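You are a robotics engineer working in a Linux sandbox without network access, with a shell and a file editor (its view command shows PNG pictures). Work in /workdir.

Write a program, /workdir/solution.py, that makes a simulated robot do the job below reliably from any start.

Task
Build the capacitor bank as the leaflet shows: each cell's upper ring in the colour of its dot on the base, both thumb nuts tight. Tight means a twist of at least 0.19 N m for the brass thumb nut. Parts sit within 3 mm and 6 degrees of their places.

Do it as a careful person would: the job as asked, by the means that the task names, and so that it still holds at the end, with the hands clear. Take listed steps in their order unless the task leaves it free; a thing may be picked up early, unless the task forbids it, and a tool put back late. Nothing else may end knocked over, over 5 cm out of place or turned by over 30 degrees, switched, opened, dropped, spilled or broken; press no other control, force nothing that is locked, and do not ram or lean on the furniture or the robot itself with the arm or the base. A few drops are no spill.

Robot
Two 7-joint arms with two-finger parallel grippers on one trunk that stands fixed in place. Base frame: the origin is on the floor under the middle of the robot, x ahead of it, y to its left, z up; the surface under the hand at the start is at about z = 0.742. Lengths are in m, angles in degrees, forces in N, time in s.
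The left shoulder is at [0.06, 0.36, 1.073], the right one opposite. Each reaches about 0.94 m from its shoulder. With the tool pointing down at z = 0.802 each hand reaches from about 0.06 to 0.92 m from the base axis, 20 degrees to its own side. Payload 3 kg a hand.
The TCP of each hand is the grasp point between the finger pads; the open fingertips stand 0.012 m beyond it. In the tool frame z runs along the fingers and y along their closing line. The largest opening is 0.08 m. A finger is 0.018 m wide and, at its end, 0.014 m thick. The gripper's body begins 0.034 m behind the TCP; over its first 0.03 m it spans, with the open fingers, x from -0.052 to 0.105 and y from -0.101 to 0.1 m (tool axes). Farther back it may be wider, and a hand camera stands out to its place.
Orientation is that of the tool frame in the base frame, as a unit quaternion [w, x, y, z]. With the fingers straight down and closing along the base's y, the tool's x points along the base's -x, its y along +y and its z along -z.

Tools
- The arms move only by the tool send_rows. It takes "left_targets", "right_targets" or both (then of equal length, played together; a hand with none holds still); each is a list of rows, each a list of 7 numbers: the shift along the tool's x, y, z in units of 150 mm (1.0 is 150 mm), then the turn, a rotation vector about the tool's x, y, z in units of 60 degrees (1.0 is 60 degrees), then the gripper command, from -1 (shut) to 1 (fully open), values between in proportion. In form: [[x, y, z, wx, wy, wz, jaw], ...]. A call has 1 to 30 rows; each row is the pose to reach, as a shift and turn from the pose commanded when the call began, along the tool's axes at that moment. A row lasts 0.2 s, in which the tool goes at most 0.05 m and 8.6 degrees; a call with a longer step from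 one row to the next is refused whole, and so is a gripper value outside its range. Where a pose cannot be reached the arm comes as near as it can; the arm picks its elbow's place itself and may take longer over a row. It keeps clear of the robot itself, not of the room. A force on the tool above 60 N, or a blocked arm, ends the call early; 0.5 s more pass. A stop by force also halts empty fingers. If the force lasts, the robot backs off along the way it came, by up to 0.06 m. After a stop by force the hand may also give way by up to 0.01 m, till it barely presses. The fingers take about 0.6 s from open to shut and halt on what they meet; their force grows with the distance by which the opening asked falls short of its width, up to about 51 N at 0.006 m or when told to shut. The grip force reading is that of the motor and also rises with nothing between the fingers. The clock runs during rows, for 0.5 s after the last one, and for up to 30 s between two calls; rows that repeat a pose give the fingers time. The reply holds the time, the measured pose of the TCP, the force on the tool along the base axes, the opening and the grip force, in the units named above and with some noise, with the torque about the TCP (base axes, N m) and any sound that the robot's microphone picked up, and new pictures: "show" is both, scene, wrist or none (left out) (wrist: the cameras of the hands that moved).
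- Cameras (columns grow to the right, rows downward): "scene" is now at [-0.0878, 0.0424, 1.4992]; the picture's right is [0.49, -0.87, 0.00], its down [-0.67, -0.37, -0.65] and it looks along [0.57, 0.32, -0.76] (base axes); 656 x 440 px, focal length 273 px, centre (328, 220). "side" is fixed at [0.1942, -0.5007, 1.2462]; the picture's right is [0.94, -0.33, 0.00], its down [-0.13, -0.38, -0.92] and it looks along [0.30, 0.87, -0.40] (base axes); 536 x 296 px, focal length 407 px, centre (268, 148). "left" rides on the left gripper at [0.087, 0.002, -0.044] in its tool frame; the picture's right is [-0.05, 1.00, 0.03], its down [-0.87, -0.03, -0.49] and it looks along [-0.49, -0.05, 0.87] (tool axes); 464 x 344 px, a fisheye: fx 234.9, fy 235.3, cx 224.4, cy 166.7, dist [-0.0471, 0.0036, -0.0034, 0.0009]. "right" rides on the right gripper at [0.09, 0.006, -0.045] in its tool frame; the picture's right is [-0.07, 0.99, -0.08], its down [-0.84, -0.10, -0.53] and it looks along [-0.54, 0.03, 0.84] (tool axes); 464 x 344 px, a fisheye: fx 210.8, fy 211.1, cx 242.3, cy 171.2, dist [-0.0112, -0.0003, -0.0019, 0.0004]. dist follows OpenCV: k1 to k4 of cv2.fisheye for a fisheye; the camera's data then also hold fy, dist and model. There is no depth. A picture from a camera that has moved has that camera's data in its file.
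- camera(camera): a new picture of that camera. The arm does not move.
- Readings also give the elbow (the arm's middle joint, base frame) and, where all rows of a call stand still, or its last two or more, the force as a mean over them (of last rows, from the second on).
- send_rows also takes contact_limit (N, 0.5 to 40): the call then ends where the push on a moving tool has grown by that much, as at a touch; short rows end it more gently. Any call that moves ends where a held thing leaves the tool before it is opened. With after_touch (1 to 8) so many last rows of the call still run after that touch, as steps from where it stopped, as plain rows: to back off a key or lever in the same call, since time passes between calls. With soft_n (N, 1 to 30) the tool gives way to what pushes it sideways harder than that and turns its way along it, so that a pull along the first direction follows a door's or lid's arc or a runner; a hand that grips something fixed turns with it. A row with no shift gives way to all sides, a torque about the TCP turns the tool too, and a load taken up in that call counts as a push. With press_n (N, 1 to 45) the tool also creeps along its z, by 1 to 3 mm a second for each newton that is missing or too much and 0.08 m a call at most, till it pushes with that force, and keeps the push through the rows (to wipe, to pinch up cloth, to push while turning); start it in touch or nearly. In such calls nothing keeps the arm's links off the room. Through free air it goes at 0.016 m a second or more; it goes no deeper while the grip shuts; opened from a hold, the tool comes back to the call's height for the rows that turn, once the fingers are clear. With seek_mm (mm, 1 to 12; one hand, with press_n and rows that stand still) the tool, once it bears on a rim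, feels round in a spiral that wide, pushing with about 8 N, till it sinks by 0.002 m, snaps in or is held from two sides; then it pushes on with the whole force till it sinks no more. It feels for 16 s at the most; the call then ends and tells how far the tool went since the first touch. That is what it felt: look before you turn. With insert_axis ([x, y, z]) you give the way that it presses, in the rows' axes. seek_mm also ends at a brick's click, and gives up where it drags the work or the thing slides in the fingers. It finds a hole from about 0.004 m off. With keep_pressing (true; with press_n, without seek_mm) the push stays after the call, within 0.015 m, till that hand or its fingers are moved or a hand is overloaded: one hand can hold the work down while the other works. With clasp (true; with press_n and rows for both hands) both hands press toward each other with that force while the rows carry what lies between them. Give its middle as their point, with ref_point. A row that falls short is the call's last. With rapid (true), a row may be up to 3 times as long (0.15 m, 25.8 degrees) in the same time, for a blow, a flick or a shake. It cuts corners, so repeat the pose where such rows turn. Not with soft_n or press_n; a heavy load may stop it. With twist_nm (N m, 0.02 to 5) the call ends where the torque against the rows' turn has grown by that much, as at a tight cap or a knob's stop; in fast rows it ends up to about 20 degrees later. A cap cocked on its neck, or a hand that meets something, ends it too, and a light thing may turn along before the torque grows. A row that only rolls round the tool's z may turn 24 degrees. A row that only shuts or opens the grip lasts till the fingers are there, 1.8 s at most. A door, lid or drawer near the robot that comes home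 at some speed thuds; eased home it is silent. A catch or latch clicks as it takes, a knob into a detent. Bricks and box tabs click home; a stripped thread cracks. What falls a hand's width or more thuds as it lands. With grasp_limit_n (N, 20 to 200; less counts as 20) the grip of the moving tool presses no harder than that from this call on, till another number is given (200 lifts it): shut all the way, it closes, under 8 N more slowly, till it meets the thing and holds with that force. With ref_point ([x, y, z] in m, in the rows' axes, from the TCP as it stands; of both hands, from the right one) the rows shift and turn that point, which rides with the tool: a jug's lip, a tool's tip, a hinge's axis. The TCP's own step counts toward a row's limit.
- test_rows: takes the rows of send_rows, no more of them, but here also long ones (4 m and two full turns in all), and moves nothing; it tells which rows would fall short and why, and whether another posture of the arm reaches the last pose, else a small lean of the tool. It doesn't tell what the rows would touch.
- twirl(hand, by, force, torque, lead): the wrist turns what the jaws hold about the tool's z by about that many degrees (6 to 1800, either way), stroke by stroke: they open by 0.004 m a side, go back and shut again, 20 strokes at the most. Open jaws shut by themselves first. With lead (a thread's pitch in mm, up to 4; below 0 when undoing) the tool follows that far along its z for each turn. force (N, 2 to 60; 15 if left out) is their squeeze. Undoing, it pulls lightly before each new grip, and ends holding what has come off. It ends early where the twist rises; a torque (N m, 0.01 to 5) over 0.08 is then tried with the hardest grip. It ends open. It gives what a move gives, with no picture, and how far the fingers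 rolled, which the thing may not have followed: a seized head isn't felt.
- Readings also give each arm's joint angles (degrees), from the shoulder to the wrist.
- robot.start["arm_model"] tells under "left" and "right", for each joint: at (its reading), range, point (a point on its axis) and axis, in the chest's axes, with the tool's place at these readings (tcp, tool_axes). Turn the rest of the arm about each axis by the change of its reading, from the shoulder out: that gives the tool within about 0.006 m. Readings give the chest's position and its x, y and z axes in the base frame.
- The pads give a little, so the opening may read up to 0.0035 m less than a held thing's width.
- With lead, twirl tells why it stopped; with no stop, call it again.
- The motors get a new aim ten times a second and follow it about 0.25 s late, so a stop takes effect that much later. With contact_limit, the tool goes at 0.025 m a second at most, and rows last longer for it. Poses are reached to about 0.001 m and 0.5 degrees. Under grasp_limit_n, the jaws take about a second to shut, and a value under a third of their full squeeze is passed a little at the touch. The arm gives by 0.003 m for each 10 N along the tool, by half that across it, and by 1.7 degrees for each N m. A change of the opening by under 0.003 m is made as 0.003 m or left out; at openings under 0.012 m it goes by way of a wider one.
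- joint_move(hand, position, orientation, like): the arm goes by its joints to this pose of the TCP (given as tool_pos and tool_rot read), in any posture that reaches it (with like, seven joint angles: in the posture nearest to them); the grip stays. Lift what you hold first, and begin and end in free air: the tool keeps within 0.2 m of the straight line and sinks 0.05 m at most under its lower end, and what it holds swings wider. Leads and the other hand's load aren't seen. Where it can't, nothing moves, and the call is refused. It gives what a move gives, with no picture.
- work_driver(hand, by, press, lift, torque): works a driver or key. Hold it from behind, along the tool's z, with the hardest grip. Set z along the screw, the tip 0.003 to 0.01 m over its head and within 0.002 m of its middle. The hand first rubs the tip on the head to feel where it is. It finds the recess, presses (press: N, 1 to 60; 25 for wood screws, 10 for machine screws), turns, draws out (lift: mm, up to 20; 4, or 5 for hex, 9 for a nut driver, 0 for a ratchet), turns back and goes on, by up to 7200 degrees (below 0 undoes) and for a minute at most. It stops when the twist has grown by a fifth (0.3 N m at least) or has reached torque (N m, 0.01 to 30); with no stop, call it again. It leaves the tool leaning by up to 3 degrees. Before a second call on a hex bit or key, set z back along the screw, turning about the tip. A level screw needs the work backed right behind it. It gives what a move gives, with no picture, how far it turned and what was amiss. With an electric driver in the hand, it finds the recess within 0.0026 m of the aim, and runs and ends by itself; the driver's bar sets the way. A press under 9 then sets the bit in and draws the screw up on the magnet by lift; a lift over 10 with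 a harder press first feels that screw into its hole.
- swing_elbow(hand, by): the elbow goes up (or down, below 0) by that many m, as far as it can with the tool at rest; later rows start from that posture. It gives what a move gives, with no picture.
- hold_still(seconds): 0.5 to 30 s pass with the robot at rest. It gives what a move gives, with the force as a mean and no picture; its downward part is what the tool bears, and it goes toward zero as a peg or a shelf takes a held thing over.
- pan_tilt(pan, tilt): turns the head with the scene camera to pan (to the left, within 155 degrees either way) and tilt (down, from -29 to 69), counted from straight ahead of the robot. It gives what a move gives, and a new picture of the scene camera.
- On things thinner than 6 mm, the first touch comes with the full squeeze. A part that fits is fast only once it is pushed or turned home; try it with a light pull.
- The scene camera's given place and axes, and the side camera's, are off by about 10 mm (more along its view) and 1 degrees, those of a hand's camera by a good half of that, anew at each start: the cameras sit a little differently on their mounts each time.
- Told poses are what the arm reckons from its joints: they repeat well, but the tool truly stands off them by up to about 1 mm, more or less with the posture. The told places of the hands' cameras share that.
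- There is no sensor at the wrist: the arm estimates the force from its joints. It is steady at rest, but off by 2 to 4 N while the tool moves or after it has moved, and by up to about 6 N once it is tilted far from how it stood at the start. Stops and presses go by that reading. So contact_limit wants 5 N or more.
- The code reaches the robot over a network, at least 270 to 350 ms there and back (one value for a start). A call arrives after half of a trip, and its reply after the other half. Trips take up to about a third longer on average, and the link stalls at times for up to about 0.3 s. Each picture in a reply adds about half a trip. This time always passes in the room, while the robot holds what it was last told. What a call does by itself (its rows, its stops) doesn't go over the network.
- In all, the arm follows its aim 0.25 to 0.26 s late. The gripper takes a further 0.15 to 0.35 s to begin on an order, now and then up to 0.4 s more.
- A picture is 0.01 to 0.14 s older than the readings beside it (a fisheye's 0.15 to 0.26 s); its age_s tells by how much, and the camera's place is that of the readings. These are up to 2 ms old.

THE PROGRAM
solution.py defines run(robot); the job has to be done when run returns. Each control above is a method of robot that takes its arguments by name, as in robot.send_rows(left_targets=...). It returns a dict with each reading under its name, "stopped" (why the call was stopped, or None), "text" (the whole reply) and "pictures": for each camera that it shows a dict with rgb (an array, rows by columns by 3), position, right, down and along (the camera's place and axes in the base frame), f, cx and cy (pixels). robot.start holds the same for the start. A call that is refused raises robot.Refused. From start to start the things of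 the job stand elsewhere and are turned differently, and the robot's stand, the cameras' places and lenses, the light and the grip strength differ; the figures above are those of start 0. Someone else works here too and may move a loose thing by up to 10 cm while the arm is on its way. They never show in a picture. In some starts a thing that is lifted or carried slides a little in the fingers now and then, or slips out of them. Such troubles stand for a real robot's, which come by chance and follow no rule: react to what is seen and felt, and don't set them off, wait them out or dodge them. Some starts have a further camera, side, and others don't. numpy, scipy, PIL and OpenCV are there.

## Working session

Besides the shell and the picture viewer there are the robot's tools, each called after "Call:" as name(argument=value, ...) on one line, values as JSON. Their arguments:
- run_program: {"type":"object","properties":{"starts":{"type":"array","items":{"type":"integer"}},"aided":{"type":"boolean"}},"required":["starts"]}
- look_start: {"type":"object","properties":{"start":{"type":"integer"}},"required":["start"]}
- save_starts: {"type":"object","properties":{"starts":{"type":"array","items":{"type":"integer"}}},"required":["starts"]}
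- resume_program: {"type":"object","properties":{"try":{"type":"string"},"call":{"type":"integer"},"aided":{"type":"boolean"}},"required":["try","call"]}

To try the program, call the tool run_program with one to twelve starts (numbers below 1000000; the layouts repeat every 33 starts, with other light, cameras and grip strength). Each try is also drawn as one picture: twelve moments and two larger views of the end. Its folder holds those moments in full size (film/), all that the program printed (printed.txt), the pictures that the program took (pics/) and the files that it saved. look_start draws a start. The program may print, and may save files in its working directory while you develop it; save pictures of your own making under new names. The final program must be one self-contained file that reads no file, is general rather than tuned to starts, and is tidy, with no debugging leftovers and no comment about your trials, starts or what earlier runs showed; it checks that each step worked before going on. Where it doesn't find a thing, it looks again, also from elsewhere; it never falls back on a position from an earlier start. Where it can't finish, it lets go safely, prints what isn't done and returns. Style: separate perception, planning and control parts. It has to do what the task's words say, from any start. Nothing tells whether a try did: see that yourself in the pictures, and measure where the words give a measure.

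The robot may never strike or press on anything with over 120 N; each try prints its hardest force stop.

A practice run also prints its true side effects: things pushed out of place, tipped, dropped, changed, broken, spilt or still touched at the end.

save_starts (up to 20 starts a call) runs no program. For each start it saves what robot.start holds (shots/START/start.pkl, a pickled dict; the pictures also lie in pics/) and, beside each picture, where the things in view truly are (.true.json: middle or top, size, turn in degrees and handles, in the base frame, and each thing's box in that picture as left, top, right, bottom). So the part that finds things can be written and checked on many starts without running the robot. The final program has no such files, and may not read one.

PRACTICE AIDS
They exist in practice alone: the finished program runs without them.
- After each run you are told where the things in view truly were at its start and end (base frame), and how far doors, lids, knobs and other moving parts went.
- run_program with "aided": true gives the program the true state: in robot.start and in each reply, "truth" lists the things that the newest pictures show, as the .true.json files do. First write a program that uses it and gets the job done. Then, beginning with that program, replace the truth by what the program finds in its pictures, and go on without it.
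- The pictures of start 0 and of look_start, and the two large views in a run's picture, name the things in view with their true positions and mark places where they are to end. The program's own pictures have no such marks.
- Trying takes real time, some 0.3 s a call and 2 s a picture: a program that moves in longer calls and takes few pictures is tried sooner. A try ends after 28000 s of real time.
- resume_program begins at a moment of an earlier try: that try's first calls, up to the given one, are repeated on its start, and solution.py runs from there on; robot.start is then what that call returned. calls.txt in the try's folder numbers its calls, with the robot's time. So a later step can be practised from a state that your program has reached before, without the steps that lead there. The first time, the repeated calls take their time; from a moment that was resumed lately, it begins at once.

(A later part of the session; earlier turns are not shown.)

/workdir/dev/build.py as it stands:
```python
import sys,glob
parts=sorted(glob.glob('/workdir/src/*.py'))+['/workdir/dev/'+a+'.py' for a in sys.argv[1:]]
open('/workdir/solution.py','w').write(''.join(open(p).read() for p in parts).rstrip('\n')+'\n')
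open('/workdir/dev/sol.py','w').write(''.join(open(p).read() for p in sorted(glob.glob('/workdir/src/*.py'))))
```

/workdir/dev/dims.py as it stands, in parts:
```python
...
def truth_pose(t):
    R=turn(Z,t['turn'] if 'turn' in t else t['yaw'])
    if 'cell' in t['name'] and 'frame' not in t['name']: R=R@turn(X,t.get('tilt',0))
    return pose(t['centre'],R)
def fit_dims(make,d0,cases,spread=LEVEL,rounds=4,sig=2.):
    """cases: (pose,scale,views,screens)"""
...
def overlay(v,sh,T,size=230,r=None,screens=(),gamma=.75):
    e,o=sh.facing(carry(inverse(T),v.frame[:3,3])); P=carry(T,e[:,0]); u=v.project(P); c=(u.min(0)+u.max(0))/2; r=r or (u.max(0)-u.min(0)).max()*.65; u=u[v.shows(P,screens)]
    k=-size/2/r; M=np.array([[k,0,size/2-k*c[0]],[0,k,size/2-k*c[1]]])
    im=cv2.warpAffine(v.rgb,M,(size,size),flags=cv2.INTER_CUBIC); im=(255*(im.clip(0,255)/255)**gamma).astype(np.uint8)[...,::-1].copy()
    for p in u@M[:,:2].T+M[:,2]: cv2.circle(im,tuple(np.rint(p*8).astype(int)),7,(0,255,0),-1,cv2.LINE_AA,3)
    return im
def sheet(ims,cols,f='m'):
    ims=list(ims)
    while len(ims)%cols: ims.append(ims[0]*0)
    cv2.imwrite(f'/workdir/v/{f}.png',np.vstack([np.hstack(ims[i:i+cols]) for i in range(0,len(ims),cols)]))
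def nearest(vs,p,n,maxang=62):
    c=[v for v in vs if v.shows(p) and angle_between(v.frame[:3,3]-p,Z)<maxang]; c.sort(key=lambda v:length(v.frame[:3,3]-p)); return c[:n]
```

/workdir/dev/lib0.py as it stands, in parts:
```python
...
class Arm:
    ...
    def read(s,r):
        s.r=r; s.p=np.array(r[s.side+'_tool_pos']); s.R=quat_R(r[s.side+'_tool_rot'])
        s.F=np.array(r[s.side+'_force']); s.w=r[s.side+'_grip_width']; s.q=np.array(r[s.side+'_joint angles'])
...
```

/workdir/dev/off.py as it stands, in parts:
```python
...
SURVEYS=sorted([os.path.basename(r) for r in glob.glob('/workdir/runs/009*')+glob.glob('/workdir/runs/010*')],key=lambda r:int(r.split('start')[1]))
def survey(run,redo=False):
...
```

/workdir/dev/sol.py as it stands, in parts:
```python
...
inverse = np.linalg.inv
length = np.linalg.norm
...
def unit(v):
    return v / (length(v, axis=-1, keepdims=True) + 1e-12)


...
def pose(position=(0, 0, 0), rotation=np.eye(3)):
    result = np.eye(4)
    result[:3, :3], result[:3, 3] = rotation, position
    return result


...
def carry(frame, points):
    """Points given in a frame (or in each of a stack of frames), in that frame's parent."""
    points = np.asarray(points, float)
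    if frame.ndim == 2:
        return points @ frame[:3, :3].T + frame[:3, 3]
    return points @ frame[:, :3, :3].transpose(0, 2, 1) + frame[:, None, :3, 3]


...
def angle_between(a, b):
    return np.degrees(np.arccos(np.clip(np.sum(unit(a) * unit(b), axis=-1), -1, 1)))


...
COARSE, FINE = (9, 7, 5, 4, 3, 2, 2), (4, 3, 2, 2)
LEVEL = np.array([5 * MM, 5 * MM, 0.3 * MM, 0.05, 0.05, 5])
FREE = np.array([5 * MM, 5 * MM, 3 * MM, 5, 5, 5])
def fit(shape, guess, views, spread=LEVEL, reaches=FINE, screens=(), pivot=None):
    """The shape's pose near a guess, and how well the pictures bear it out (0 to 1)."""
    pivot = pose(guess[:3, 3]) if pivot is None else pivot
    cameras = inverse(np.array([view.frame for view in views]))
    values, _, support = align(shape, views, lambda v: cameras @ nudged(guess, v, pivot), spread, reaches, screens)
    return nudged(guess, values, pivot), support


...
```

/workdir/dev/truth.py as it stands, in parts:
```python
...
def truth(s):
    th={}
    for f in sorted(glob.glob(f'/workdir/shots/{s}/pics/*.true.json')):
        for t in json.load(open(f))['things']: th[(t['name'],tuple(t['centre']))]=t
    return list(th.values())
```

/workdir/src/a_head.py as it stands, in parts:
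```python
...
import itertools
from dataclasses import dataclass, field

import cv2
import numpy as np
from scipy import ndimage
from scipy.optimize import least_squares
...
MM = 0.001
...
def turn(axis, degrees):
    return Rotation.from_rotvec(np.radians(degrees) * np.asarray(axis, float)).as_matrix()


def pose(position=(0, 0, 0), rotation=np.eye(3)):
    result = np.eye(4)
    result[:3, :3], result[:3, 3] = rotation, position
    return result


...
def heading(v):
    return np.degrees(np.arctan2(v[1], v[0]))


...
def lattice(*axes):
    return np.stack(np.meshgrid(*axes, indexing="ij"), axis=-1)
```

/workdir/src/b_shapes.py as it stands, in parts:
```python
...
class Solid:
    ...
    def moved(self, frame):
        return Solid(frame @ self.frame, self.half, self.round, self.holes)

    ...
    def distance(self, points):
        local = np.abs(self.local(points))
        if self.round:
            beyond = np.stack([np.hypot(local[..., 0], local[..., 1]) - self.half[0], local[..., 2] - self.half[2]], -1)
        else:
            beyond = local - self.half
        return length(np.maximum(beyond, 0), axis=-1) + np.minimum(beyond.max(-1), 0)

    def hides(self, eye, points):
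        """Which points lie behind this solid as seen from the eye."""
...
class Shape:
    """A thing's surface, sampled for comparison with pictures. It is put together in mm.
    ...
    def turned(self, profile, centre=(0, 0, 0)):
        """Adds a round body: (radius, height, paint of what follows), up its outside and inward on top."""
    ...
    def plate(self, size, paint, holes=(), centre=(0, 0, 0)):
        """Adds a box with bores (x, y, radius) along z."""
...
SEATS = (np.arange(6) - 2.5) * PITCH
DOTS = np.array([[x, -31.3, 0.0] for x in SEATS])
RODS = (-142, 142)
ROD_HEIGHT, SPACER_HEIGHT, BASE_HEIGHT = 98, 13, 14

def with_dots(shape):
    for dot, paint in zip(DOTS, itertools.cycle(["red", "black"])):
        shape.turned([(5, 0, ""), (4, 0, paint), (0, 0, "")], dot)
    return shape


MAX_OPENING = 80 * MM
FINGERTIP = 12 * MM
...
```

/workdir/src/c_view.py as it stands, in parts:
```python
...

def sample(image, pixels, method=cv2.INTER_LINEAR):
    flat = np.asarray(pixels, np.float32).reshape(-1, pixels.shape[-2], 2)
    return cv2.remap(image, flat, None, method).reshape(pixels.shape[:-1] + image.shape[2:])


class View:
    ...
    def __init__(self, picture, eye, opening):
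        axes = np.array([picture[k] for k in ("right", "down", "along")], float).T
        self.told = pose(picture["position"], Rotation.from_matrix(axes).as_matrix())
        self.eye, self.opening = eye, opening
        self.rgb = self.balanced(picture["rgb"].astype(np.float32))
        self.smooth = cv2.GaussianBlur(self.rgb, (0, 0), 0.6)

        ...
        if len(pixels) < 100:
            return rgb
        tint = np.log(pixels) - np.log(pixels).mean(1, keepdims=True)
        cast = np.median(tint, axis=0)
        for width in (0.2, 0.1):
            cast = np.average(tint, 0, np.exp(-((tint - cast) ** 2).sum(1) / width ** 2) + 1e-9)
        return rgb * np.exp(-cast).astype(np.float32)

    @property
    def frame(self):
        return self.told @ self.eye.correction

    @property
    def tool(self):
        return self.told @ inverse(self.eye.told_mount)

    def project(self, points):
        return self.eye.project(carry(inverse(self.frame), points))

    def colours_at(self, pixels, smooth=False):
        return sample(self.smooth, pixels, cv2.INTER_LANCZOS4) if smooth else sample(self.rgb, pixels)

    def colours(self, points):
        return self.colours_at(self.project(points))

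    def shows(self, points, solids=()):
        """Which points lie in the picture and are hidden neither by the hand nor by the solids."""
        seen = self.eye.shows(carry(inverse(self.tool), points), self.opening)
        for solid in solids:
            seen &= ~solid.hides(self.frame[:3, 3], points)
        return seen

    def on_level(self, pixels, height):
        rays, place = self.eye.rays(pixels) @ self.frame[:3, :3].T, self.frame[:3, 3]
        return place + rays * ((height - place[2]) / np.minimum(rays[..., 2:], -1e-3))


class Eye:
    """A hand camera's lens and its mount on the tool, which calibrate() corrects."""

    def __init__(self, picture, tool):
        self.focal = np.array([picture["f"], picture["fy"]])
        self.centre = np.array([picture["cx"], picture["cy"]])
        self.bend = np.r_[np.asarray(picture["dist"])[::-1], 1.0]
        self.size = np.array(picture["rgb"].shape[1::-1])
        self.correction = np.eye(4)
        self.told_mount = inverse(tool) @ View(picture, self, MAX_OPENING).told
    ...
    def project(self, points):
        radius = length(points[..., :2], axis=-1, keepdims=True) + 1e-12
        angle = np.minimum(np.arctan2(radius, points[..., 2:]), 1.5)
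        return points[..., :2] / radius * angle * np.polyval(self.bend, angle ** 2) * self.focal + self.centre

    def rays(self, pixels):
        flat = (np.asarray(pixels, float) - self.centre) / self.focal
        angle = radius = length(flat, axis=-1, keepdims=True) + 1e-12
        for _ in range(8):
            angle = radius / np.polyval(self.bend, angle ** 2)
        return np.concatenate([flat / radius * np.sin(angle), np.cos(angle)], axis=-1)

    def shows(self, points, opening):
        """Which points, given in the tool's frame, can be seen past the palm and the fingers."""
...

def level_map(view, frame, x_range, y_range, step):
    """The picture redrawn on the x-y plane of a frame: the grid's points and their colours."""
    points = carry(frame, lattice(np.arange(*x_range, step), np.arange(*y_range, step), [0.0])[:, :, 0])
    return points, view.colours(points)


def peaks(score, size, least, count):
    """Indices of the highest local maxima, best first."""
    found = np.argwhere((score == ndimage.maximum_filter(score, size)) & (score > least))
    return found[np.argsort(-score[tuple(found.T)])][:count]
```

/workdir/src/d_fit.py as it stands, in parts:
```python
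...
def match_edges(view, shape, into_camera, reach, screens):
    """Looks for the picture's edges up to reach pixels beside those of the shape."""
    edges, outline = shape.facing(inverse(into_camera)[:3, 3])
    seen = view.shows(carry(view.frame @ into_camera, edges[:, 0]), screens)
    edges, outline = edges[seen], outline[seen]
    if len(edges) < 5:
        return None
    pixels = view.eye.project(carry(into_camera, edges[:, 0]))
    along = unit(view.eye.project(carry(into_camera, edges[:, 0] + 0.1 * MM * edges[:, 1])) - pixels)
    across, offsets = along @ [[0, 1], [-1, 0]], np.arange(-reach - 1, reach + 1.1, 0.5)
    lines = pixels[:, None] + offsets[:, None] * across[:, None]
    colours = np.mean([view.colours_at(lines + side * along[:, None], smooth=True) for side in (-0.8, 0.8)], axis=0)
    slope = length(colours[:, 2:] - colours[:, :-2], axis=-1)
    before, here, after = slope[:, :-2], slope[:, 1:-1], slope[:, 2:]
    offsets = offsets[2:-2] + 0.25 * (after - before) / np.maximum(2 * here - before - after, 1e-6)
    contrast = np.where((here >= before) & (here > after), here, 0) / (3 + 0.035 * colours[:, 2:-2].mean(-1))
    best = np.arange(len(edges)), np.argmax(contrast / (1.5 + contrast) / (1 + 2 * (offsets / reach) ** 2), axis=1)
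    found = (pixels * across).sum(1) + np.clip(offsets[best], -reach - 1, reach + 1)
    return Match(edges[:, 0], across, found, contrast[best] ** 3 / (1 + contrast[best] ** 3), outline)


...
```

View /workdir/v/m.png

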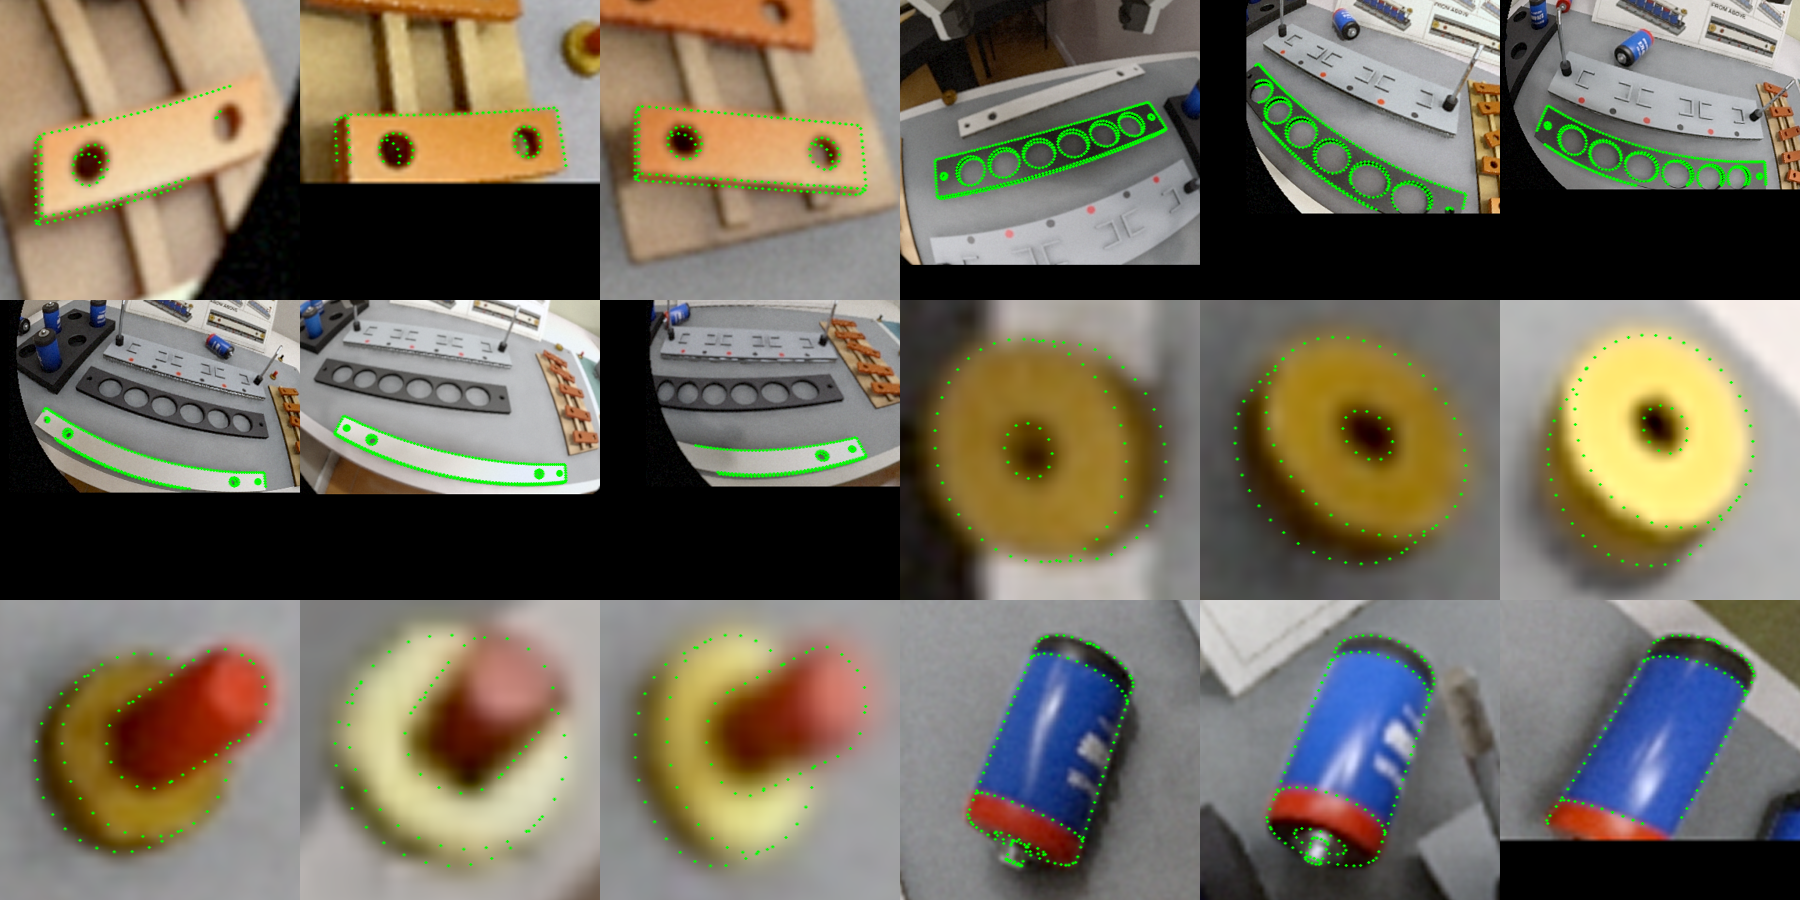

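```bash
cd /workdir && python3 - <<'EOF'
p='src/c_view.py'; v=open(p).read()
v=v.replace("self.smooth = cv2.GaussianBlur(self.rgb, (0, 0), 0.6)","self.light = cv2.GaussianBlur(self.rgb ** GAMMA, (0, 0), 0.6)")
v=v.replace('''    def colours_at(self, pixels, smooth=False):
        return sample(self.smooth, pixels, cv2.INTER_LANCZOS4) if smooth else sample(self.rgb, pixels)

''','').replace("self.colours_at(self.project(points))","sample(self.rgb, self.project(points))").replace("def sample(image","GAMMA = 2.2\n\n\ndef sample(image")
open(p,'w').write(v)
p='src/d_fit.py'; v=open(p).read()
v=v.replace('''    colours = np.mean([view.colours_at(lines + side * along[:, None], smooth=True) for side in (-0.8, 0.8)], axis=0)
    slope = length(colours[:, 2:] - colours[:, :-2], axis=-1)
''','''    light = np.mean([sample(view.light, lines + side * along[:, None], cv2.INTER_LANCZOS4) for side in (-0.8, 0.8)], 0)
    slope, colours = length(light[:, 2:] - light[:, :-2], axis=-1), np.maximum(light, 0) ** (1 / GAMMA)
''').replace('''    contrast = np.where((here >= before) & (here > after), here, 0) / (3 + 0.035 * colours[:, 2:-2].mean(-1))
''','''    contrast = length(colours[:, 3:-1] - colours[:, 1:-3], axis=-1) / (3 + 0.035 * colours[:, 2:-2].mean(-1))
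    contrast *= (here >= before) & (here > after)
''')
open(p,'w').write(v)
EOF
python3 dev/build.py; cp /tmp/t.py dev/dimfit.py; python3 /tmp/t.py | tail -6
cat > /tmp/t2.py <<'EOF'
import sys,os; sys.path.insert(0,'/workdir/dev')
from dims import *
D=[(int(r.split('start')[1]),)+survey(r)[2:] for r in SURVEYS]
def base(d,s):
    sh=with_dots(Shape(s,2.5).plate([d[0],d[1],14],'g',centre=(0,d[2],-7)))
    for x in(-d[3],d[3]): sh.turned([(d[4]+1,0,'g'),(d[4],0,'b'),(d[4],d[5],'b'),(d[6],d[5],'m'),(d[6],d[7],'m'),(0,d[7],'')],np.array([x,0,0]))
    return sh
cs=[(o[k][0][0],o[k][0][1],[v for v in vs[1:] if v.side==k][:8],()) for s,vs,o in D for k in o]
d,cs=fit_dims(base,[314.1,75.1,0,142,8,13,3,98],cs)
ims=[overlay(c[2][k],base(d,c[1]),c[0],600) for c,k in ((cs[0],1),(cs[6],1),(cs[7],6))]
sheet(ims,3)
EOF
python3 /tmp/t2.py
```

```text
link [67.59 19.26  5.89 21.05  5.19] +- [0.07 0.03 0.09 0.03 0.02] support [0.75 0.81 0.86 0.93]
frame [307.75  50.07   9.64  18.76 141.58   4.77] +- [0.11 0.03 0.05 0.02 0.07 0.05] support [0.85 0.89 0.9  0.95]
bar [307.56  27.66   8.51 104.7    6.73 141.58   3.88] +- [0.14 0.03 0.11 0.07 0.05 0.08 0.05] support [0.8  0.83 0.87 0.93]
nut [ 6.96 -2.89 12.35  6.96  3.55] +- [1.18 0.26 0.04 0.2  0.07] support [0.81 0.84 0.87 0.97]
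red t [ 9.67 -4.79  4.98 10.52] +- [0.04 0.15 0.05 0.21] support [0.73 0.85 0.92 0.96]
blue cell [17.36 32.3  23.83  7.35  2.1  37.94] +- [0.03 0.04 0.04 0.1  0.06 0.07] support [0.74 0.8  0.85 0.91]
[315.22  75.01  -0.07 142.11   8.07  15.67   2.76  97.5 ] +- [0.04 0.01 0.01 0.01 0.01 0.06 0.01 0.05] support [0.86 0.89 0.9  0.93]
```

View /workdir/v/m.png

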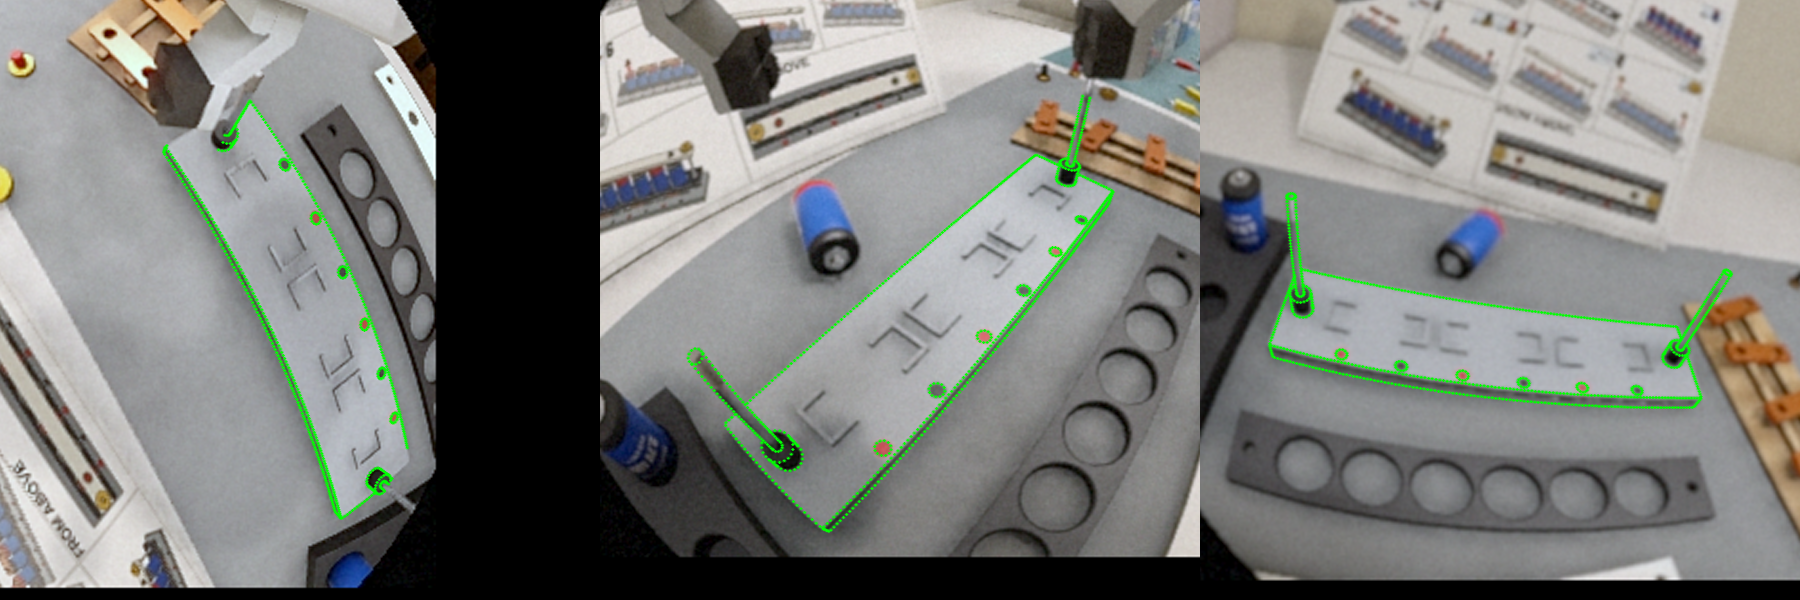

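```bash
cd /workdir && python3 - <<'EOF'
s=open('/workdir/src/b_shapes.py').read()
a=s.index('ROD_HEIGHT, SPACER'); b=s.index('MAX_OPENING = 80')
s=s[:a]+'''ROD_HEIGHT, SPACER_HEIGHT, BASE_HEIGHT = 98, 16, 14
SIZES = {"link": (68, 20, 6), "frame": (308, 50, 9), "bar": (308, 28, 8), "cell": (35, 35, 78),
         "red post": (20, 20, 22), "black post": (20, 20, 22), "nut": (26, 26, 13)}
CELL_BODY = 64


def with_dots(shape):
    for dot, paint in zip(DOTS, itertools.cycle(["red", "black"])):
        shape.turned([(5, 0, ""), (4, 0, paint), (0, 0, "")], dot)
    return shape


def base_shape(scale):
    shape = with_dots(Shape(scale).plate((315, 75, BASE_HEIGHT), "", centre=(0, 0, -BASE_HEIGHT / 2)))
    for x in RODS:
        shape.turned([(9, 0, ""), (8, 0, "black"), (8, SPACER_HEIGHT, "black"), (3, SPACER_HEIGHT, ""),
                      (3, ROD_HEIGHT, ""), (0, ROD_HEIGHT, "")], x * X)
    return shape


def kit_shapes(scale):
    def post(paint):
        return Shape(scale, 1.2).turned([(0, -11, "brass"), (9.8, -11, "brass"), (9.8, -5.5, "brass"), (4.9, -5.5, paint),
                                         (4.9, 9, paint), (3.4, 11, paint), (0, 11, "")])

    rod_holes = [(x, 0, 4.5) for x in RODS]
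    return {
        "link": Shape(scale).plate(SIZES["link"], "copper", [(-21, 0, 5), (21, 0, 5)]),
        "frame": Shape(scale, 3).plate(SIZES["frame"], "dark", rod_holes + [(x, 0, 19) for x in SEATS]),
        "bar": Shape(scale).plate(SIZES["bar"], "white", rod_holes + [(x, 0, 6.5) for x in SEATS[::5]]),
        "cell": Shape(scale, 2.5).turned([
            (0, -39, ""), (3, -38.5, ""), (3, -32, ""), (7.5, -32, "black"), (16, -32, "black"), (17.5, -30.5, "black"),
            (17.5, -24, "blue"), (17.5, 24, "red"), (17.5, 30.5, "red"), (16, 32, "red"), (7.5, 32, ""), (3, 32, ""),
            (3, 38.5, ""), (0, 39, "")]),
        "red post": post("red"),
        "black post": post("black"),
        "nut": Shape(scale, 1.5).turned([(0, -6.5, ""), (3.3, -6.5, "brass"), (7, -6.5, "brass"), (7, -2.5, "brass"),
                                         (12.6, -2.5, "brass"), (12.6, 6.5, "brass"), (3.3, 6.5, ""), (0, 6.5, "")])}


'''+s[b:]
open('/workdir/src/b_shapes.py','w').write(s)
EOF
python3 dev/build.py
cat > /tmp/t.py <<'EOF'
import sys,os; sys.path.insert(0,'/workdir/dev')
from dims import *
import warnings; warnings.simplefilter('ignore')
D=[(int(r.split('start')[1]),)+survey(r)[2:] for r in SURVEYS]
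KIND={'blue cell':'cell','copper link':'link','cell frame':'frame','clamp bar':'bar','red terminal post':'red post','black terminal post':'black post','brass thumb nut':'nut'}
C={}
def add(k,v,P):
    if len(P)>2:
        c=v.colours(P); h=cv2.cvtColor(c[None],cv2.COLOR_RGB2HSV)[0]; h[:,0]=(h[:,0]+60)%360-60; h[:,2]/=np.median(v.rgb[:230,70:-70].max(-1)); C.setdefault(k,[]).append(np.median(h,0))
for s,vs,o in D:
    B,sc=o['left'][0]; K=kit_shapes(sc)
    for t in truth(s):
        sh=K[KIND[t['name']]]; T=truth_pose(t)
        for v in nearest(vs,T[:3,3],9):
            eye=carry(inverse(T),v.frame[:3,3]); ok=((unit(eye-sh.spots[:,0])*sh.spots[:,1]).sum(1)>.35)&v.shows(carry(T,sh.spots[:,0]),[x.moved(T) for x in sh.solids])
            if t.get('tilt')==180: ok&=sh.spots[:,0,2]<0
            for p in set(sh.paints): add(KIND[t['name']][-4:]+' '+p,v,carry(T,sh.spots[ok&(sh.paints==p),0]))
    L=np.array([t['centre'] for t in truth(s) if 'link' in t['name']]); L=L[np.argsort(L[:,0])]; P=(L[1:]+L[:-1])/2-[0,0,.008]
    for v in nearest(vs,P.mean(0),9): add('wood',v,P[v.shows(P)])
    P=carry(B,[[x,-.05,-.014] for x in(-.1,-.05,0,.05,.1)])
    for v in nearest(vs,P.mean(0),20): add('mat',v,P[v.shows(P)])
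for k,c in sorted(C.items()): q=np.percentile(c,[2,10,50,90,98],axis=0).T; print('%-12s'%k,q[0].round(),q[1].round(2),q[2].round(2))
def mosaic(vs,F,xr,yr,step,ang=60):
    M=[]
    for v in vs:
        P,C=level_map(v,F,xr,yr,step); ok=v.shows(P)&(angle_between(v.frame[:3,3]-P,F[:3,2])<ang); C[~ok]=np.nan; M.append(C)
    im=np.nan_to_num(np.nanmedian(M,0)).transpose(1,0,2)[::-1,:,::-1].clip(0,255); return (255*(im/255)**.6).astype(np.uint8)
s,vs,o=[d for d in D if d[0]==26][0]; B,sc=o['left'][0]
sheet([mosaic([v for v in vs if v.side=='left'],B@pose([0,0,z-.014]),(-.42,-.12),(-.15,.15),.001,50) for z in(.018,.022,.026,.03,.034,.038)],6)
EOF
python3 /tmp/t.py
```

```text
bar white    [  9.  30.  43. 209. 246.] [0.01 0.02 0.05 0.08 0.13] [1.19 1.39 1.87 2.59 3.  ]
cell         [ -7.   7.  36. 223. 254.] [0.02 0.03 0.07 0.15 0.24] [0.49 0.66 0.99 1.5  1.85]
cell black   [  2.  22.  38. 231. 248.] [0.05 0.08 0.18 0.42 0.78] [0.14 0.21 0.31 0.59 1.21]
cell blue    [220. 223. 226. 229. 232.] [0.52 0.62 0.79 0.91 0.93] [0.46 0.58 0.95 1.37 1.74]
cell red     [-21. -10.   2.  31. 229.] [0.09 0.33 0.7  0.82 0.89] [0.22 0.57 1.02 1.44 1.66]
link copper  [19. 21. 25. 34. 48.] [0.14 0.33 0.72 0.84 0.9 ] [0.97 1.09 1.49 2.04 2.63]
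mat          [ 21.  72. 205. 221. 230.] [0.01 0.01 0.03 0.05 0.07] [0.63 0.7  0.97 1.35 1.73]
nut          [23. 30. 38. 45. 50.] [0.36 0.7  0.97 1.   1.  ] [0.34 0.49 0.75 1.17 1.55]
nut brass    [ 31.  38.  42.  51. 177.] [0.06 0.35 0.71 0.84 0.87] [0.65 0.88 1.2  2.03 2.42]
post black   [26. 29. 34. 46. 88.] [0.1  0.15 0.36 0.73 0.84] [0.22 0.29 0.5  0.78 0.91]
post brass   [25. 31. 38. 47. 60.] [0.18 0.33 0.55 0.7  0.76] [0.62 0.69 0.9  1.49 1.85]
post red     [-1.  2.  8. 14. 17.] [0.39 0.5  0.78 0.91 0.97] [0.68 0.8  0.97 1.33 1.58]
rame dark    [-14.   1.  23. 219. 260.] [0.02 0.03 0.04 0.1  0.11] [0.25 0.3  0.5  0.79 0.92]
wood         [27. 28. 31. 36. 38.] [0.33 0.36 0.42 0.5  0.63] [0.81 0.91 1.08 1.33 1.69]
```

View /workdir/v/m.png

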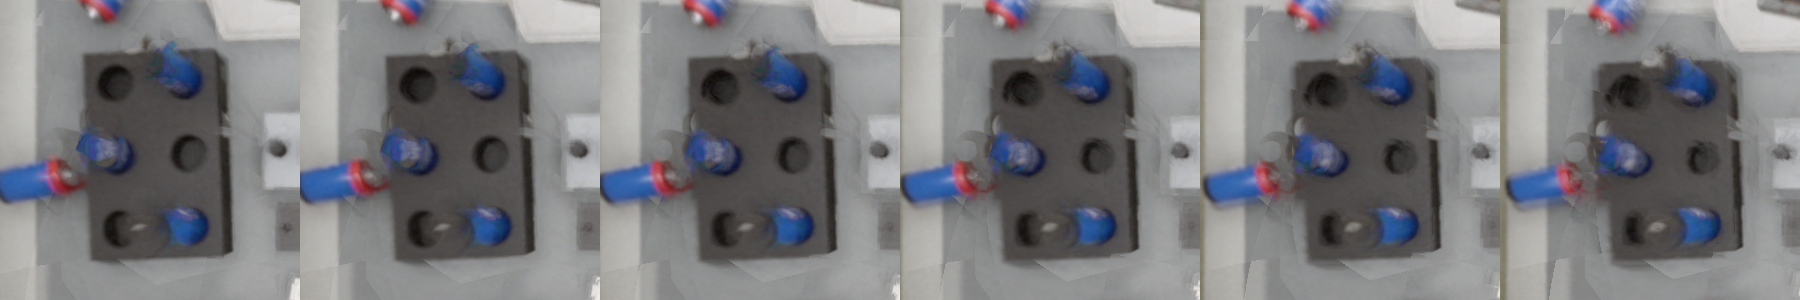

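```bash
cd /workdir && python3 - <<'EOF'
p='src/c_view.py'; v=open(p).read()
v=v.replace('''GAMMA = 2.2
''','''GAMMA = 2.2
PAINTS = ["blue", "red", "copper", "brass", "black", "dark", "white"]


def ramp(values, start, end):
    return np.clip((values - start) / (end - start), 0, 1)
''')
v=v.replace('''    @property
    def frame(self):
        return self.told @ self.eye.correction
''','''    @cached_property
    def paints(self):
        """For each pixel, how much it looks like each of the PAINTS (0 to 255)."""
        hue, depth, value = cv2.split(cv2.cvtColor(self.light ** (1 / GAMMA), cv2.COLOR_RGB2HSV))
        hue, depth = (hue + 60) % 360 - 60, depth * ramp(value, 0, 25)
        value = value / np.median(value[:230, 70:-70])
        maps = [ramp(hue, 203, 215) * ramp(hue, 255, 240) * ramp(depth, 0.25, 0.5),
                ramp(hue, -30, -15) * ramp(hue, 20, 12) * ramp(depth, 0.15, 0.45),
                ramp(hue, 10, 17) * ramp(hue, 38, 28) * ramp(depth, 0.4, 0.7),
                ramp(hue, 26, 35) * ramp(hue, 64, 50) * ramp(depth, 0.15, 0.6),
                ramp(value, 0.95, 0.45) * ramp(depth, 0.75, 0.45),
                ramp(value, 1.2, 0.4) * ramp(depth, 0.4, 0.2),
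                ramp(value, 0.8, 1.5) * ramp(depth, 0.3, 0.15)]
        return (255 * np.dstack(maps)).astype(np.uint8)

    def paint_at(self, points, paint):
        """How much the points look like a paint (an index, or one for each point), and which are in sight."""
        column, row = np.moveaxis(np.clip(np.rint(self.project(points)), 0, self.eye.size - 1).astype(int), -1, 0)
        return self.paints[row, column, paint] / 255, self.eye.free_sight(round(self.opening, 2))[row, column]

    @property
    def frame(self):
        return self.told @ self.eye.correction

    @property
    def place(self):
        return self.frame[:3, 3]
''').replace("solid.hides(self.frame[:3, 3], points)","solid.hides(self.place, points)")
v=v.replace('''

def level_map''','''
    @lru_cache(maxsize=None)
    def free_sight(self, opening):
        """Which pixels look past the hand."""
        pixels = lattice(np.arange(0.5, self.size[1], 2), np.arange(0.5, self.size[0], 2))[..., ::-1]
        return np.kron(self.shows(carry(self.mount, self.rays(pixels)), opening), np.ones((2, 2), bool))


def level_map''')
a=v.index("    def on_level"); b=v.index("\nclass Eye"); v=v[:a].rstrip()+"\n\n"+v[b:]
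open(p,'w').write(v)
p='src/a_head.py'; v=open(p).read()
v=v.replace("from dataclasses import dataclass, field\n","from dataclasses import dataclass, field\nfrom functools import cached_property, lru_cache\n").replace("from scipy import ndimage","from scipy import fft, ndimage")
v=v.replace('''    result = np.eye(4)
    result[:3, :3], result[:3, 3] = rotation, position
    return result''','''    """A pose as a 4 x 4 matrix, or a stack of them."""
    result = np.zeros(np.broadcast_shapes(np.shape(position)[:-1], np.shape(rotation)[:-2]) + (4, 4))
    result[..., :3, :3], result[..., :3, 3], result[..., 3, 3] = rotation, position, 1
    return result''').replace('''    return Rotation.from_rotvec(np.radians(degrees) * np.asarray(axis, float)).as_matrix()''','''    return Rotation.from_rotvec(np.radians(degrees)[..., None] * np.asarray(axis, float)).as_matrix()''')
open(p,'w').write(v)
EOF
cat > src/e_find.py <<'EOF'
# ======================================================================================
# Perception: finding things
# ======================================================================================

# How a part may rest: the tilt of its z and the height of its middle (mm).
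STANCES = {"link": [(0, 3)], "frame": [(0, 4.5)], "bar": [(0, 4)], "cell": [(90, 17.5), (0, 39), (180, 39)],
           "red post": [(0, 11), (108, 7.7)], "black post": [(0, 11), (108, 7.7)], "nut": [(0, 6.5), (180, 6.5), (90, 13)]}
MAIN_PAINT = {"link": "copper", "cell": "blue", "red post": "brass", "black post": "brass", "nut": "brass"}


@dataclass
class Area:
    """A rectangle on the bench top: ranges of x and y in a level frame."""
    frame: np.ndarray
    x: tuple
    y: tuple

    def grid(self, step, heights=(0.0,)):
        return carry(self.frame, lattice(np.arange(*self.x, step), np.arange(*self.y, step), heights))

    def holds(self, points):
        x, y, _ = np.moveaxis(carry(inverse(self.frame), points), -1, 0)
        return (self.x[0] < x) & (x < self.x[1]) & (self.y[0] < y) & (y < self.y[1])


def best_views(views, point, count, screens=()):
    """The nearest views that look down on a point."""
    good = [v for v in views if angle_between(v.place - point, Z) < 66 and v.shows(point, screens)]
    return sorted(good, key=lambda v: length(v.place - point))[:count]


def likeness(shape, frames, views):
    """For each of a stack of poses, how well the colours there agree with the shape's paints (0 to 1)."""
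    chosen = np.random.default_rng(0).permutation(np.flatnonzero(shape.paints != ""))[:150]
    paints = np.array([PAINTS.index(name) for name in shape.paints[chosen]])
    points, normals = carry(frames, shape.spots[chosen, 0]), shape.spots[chosen, 1] @ frames[:, :3, :3].transpose(0, 2, 1)
    agreed, total = np.zeros(len(frames)), 1e-6
    for view in views:
        looks, seen = view.paint_at(points, paints)
        weight = np.maximum((unit(view.place - points) * normals).sum(-1), 0) * seen
        agreed, total = agreed + (looks * weight).sum(1), total + weight.sum(1)
    return agreed / total


def colour_seeds(views, area, paint, solids):
    """Places in space that have this paint in the views that show them, the clearest first."""
    points = area.grid(5 * MM, np.array([6, 13, 20, 28, 37, 47, 58, 70, 84, 98, 112]) * MM)
    looks, seen = map(np.array, zip(*[view.paint_at(points, PAINTS.index(paint)) for view in views]))
    weight = seen / np.array([length(points - view.place, axis=-1) ** 2 for view in views])
    score = (looks * weight).sum(0) / (weight.sum(0) + 2) * (seen.sum(0) > 1)
    for solid in solids:
        score[solid.distance(points) < 3 * MM] = 0
    return points[tuple(peaks(ndimage.gaussian_filter(score, (1.4, 1.4, 0.4)), (7, 7, 5), 0.15, 24).T)]


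def search_colours(shape, seed, tilt, lowest, views):
    """The pose near a seed, at this tilt and with its middle not under the lowest, whose colours agree best."""
    rng, reach = np.random.default_rng(1), length(shape.spots[:, 0], axis=1).max()
    spread = np.array([0.3 * reach, 0.3 * reach, 0.15 * reach, 25])
    trials = np.c_[seed + rng.normal(size=(400, 3)) * spread[:3], rng.uniform(0, 360, 400)]
    for _ in range(6):
        trials[:, 2] = np.maximum(trials[:, 2], lowest)
        frames = pose(trials[:, :3], turn(Z, trials[:, 3]) @ turn(X, tilt))
        scores = likeness(shape, frames, views)
        best, spread = np.argsort(-scores)[:10], spread * 0.6
        trials = np.repeat(trials[best], 12, axis=0) + rng.normal(size=(120, 4)) * spread
    return frames[best[0]], scores[best[0]]


def search_outline(shape, views, area, height, yaws, step=2 * MM):
    """Level poses in which the edges of a plate's top, at this height over the bench, show best."""
    points = area.grid(step, [height])[:, :, 0]
    edges, sight = 0, 2.0
    for view in views:
        colours = np.log(view.colours(points) + 10)
        slope = cv2.Sobel(colours, -1, 0, 1) + 1j * cv2.Sobel(colours, -1, 1, 0)
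        weight = view.paint_at(points, 0)[1] / length(points - view.place, axis=-1) ** 2
        edges, sight = edges + weight * (slope ** 2).sum(-1) / ((abs(slope) ** 2).sum(-1) + 0.6), sight + weight
    spectrum = fft.fft2((edges / sight).astype(np.complex64), [fft.next_fast_len(n + 40) for n in edges.shape])
    top = shape.edges[shape.edges[:, 2:, 2].max(1) > 0.9]
    scores = []
    for yaw in yaws:
        point, direction = np.moveaxis(top[:, :2] @ turn(Z, yaw).T, 1, 0)
        stencil = np.zeros_like(spectrum)
        np.add.at(stencil, tuple((np.rint(point[:, :2] / step).astype(int) % stencil.shape).T), -(direction @ [1, 1j, 0]) ** 2)
        scores.append(fft.ifft2(spectrum * fft.fft2(stencil).conj()).real[:len(edges), :edges.shape[1]] / len(top))
    best = np.argmax(scores, 0)
    return [pose(points[i, j] - top[0, 0, 2] * Z, area.frame[:3, :3] @ turn(Z, yaws[best[i, j]]))
            for i, j in peaks(np.max(scores, 0), 5, 0.12, 4)]


def settled(kind, shape, frame, bench):
    """The pose set exactly into its stance, and onto the bench, where it is nearly so."""
    axis = frame[:3, 2]
    for tilt, height in STANCES[kind]:
        if abs(angle_between(axis, Z) - tilt) < (2 if kind in ("frame", "bar") else 8):
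            frame = pose(frame[:3, 3], turn(unit(np.cross(Z, axis)), tilt - angle_between(axis, Z)) @ frame[:3, :3])
            if frame[2, 3] < bench + (height + 2.5) * shape.unit:
                frame[2, 3] = bench + height * shape.unit
    return frame


def judge(kind, shape, guess, views, screens, bench):
    """Refines a guess in several views. Returns how sure it is that the part is there, and its pose."""
    frame, _ = fit(shape, guess, views, LEVEL * [1, 1, 8, 1, 1, 1], (5, 4, 3, 2), screens)
    frame, _ = fit(shape, frame, views, FREE, FINE, screens)
    frame, support = fit(shape, settled(kind, shape, frame, bench), views, LEVEL, (2, 2), screens)
    return support ** 2 * np.sqrt(likeness(shape, frame[None], views)[0]), settled(kind, shape, frame, bench)


def find_parts(kinds, shapes, views, area, solids):
    """Candidates (sureness, kind, pose) for parts of these kinds outside the known solids, the surest first."""
    bench, found = area.frame[2, 3], []
    seeds = {paint: colour_seeds(views, area, paint, solids) for paint in {MAIN_PAINT.get(kind) for kind in kinds} - {None}}
    for kind in kinds:
        shape = shapes[kind]
        if kind not in MAIN_PAINT:
            guesses = search_outline(shape, views, area, SIZES[kind][2] * shape.unit, np.arange(-90, 90, 1.5))
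        else:
            guesses = [search_colours(shape, seed, tilt, bench + height * shape.unit, best_views(views, seed, 4, solids))
                       for seed in seeds[MAIN_PAINT[kind]] for tilt, height in STANCES[kind]]
            guesses = [guess for guess, score in guesses if score > 0.3]
        for guess in guesses:
            near = best_views(views, guess[:3, 3], 5, solids)
            if len(near) > 1:
                sureness, frame = judge(kind, shape, guess, near, solids, bench)
                found.append((sureness, kind, frame))
    return sorted(found, key=lambda candidate: -candidate[0])


def find_plate(shape, views, area, yaws):
    """The pose of a large plate that lies on the bench, or None."""
    guesses = search_outline(shape, views, area, 2 * shape.solids[0].half[2], yaws, 3 * MM)
    fits = [fit(shape, guess, views, LEVEL, (6, 4, 3, 2)) for guess in guesses]
    frame, support = max(fits, key=lambda result: result[1], default=(None, 0))
    return frame if support > 0.35 else None


def print_agreement(views, frame, x_range, y_range):
    """How well the views agree on fine detail, for each point of a grid on the x-y plane of a frame."""
    total, squares, count = 0, 1e-3, 0
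    for view in views:
        points, colours = level_map(view, frame, x_range, y_range, 4 * MM)
        grey = np.log(colours.mean(-1) + 10)
        seen = view.paint_at(points, 0)[1]
        detail = np.clip(cv2.GaussianBlur(grey, (0, 0), 0.8) - cv2.GaussianBlur(grey, (0, 0), 3), -0.1, 0.1) * seen
        total, squares, count = total + detail, squares + detail ** 2, count + seen
    return (total ** 2 - squares) / (count * (count - 1) + 2)


EOF
python3 dev/build.py
cat > /tmp/t.py <<'EOF'
import sys,os,time; sys.path.insert(0,'/workdir/dev')
from dims import *
from scipy.optimize import minimize
import warnings; warnings.simplefilter('ignore')
def mosaic(vs,F,xr,yr,step,ang=70):
    M=[]
    for v in vs:
        P,C=level_map(v,F,xr,yr,step); ok=v.shows(P)&(angle_between(v.frame[:3,3]-P,F[:3,2])<ang); C[~ok]=np.nan; M.append(C)
    im=np.nan_to_num(np.nanmedian(M,0)).transpose(1,0,2)[::-1,:,::-1].clip(0,255); return im.astype(np.uint8).copy()
mats=[];trays=[];ims=[]
mat=lambda d,s:Shape(1,12).plate((d[0],d[1],.1),'')
tray=lambda d,s:Shape(s,4).plate(d[:3],'black',[(x,y,d[5]) for x in(-d[3],0,d[3]) for y in(-d[4],d[4])])
for r in SURVEYS:
    _,_,vs,o=survey(r); B,sc=o['left'][0]; F=B@pose([0,0,-.014*sc]); sv=vs[9:13]+vs[21:]; t=time.time()
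    A=Area(F,(-.55,.55),(-.35,.3)); M=find_plate(mat([770,375],1),sv,A,np.arange(-25,25,.5)); T=find_plate(tray([208,132,22,72,36,19],sc),sv,A,np.arange(0,180,2))
    mats.append((M,1,sv,())); trays.append((T,sc,sv[:4],()))
    def G(p): return M@pose([0,p[0]*.01,0],turn(Z,p[1])@turn(X,p[2]))
    f=lambda p:-print_agreement(sv,G(p),(-.25,.22),(.0,.24)).mean()*1e4
    g=min([(f(p),p) for p in itertools.product(np.arange(12,26,1),range(-15,16,5),(60,70,80))]); res=minimize(f,g[1],method='Nelder-Mead',options=dict(xatol=.1,fatol=.1,initial_simplex=g[1]+np.r_[np.zeros((1,3)),np.diag([.5,2,3])]))
    print(r,(inverse(B)@M)[:2,3],round(heading((inverse(B)@M)[:3,0]),1),(inverse(M)@T)[:2,3],res.x.round(1),round(res.fun,1),round(time.time()-t,1))
    ims.append(mosaic(sv,G(res.x),(-.3,.3),(-.04,.36),.002))
sheet(ims,6)
fit_dims(mat,[770,375],mats,sig=5);fit_dims(tray,[208,132,22.1,72,36,19],trays,sig=5)
EOF
python3 /tmp/t.py
```

```text
009_start0 [-0.0076 -0.0311] -0.2 [-0.2706  0.0134] [20.1  4.4 60.5] -33.3 3.3
010_start3 [-0.0102 -0.0252] -3.2 [-0.2604 -0.0085] [17.9  2.1 58.8] -46.3 4.4
010_start6 [-0.0094 -0.0461] -10.2 [-0.2545  0.042 ] [17.8  1.1 60. ] -41.2 4.3
009_start7 [-0.0099 -0.0266] 0.0 [-0.2236  0.0083] [ 20.4 -10.8  59.7] -43.8 4.3
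010_start11 [-0.0094 -0.026 ] 0.2 [-0.3029  0.0716] [17.4 10.1 59.3] -39.6 4.6
010_start13 [-0.0085 -0.0239] -1.1 [-0.2416 -0.0161] [18.2  3.  59.6] -51.6 4.7
010_start17 [-0.0089 -0.0308] 12.3 [-0.243  0.008] [13.9  1.6 59.9] -45.5 4.5
010_start21 [-0.0098 -0.0227] -0.0 [-0.2647  0.0027] [18.   7.3 60.2] -48.0 4.6
009_start24 [-0.0096 -0.0274] 0.0 [-0.2865  0.0186] [17.3  3.8 59.6] -45.5 3.7
010_start26 [-0.0102 -0.0278] 0.0 [-0.2553  0.0215] [14.1  1.5 59. ] -48.0 4.7
009_start28 [-0.0093 -0.0273] -0.1 [-0.2542  0.0026] [16.1  4.1 59.7] -46.5 4.8
010_start30 [-0.0095 -0.0258] -0.2 [-0.2539  0.0272] [18.2 -5.5 59.7] -46.6 4.6
[769.48 378.97] +- [0.12 0.09] support [0.65 0.82 0.89 0.95]
[206.37 132.59  21.59  72.02  35.06  19.54] +- [0.08 0.06 0.09 0.04 0.03 0.02] support [0.8  0.83 0.83 0.86]
```

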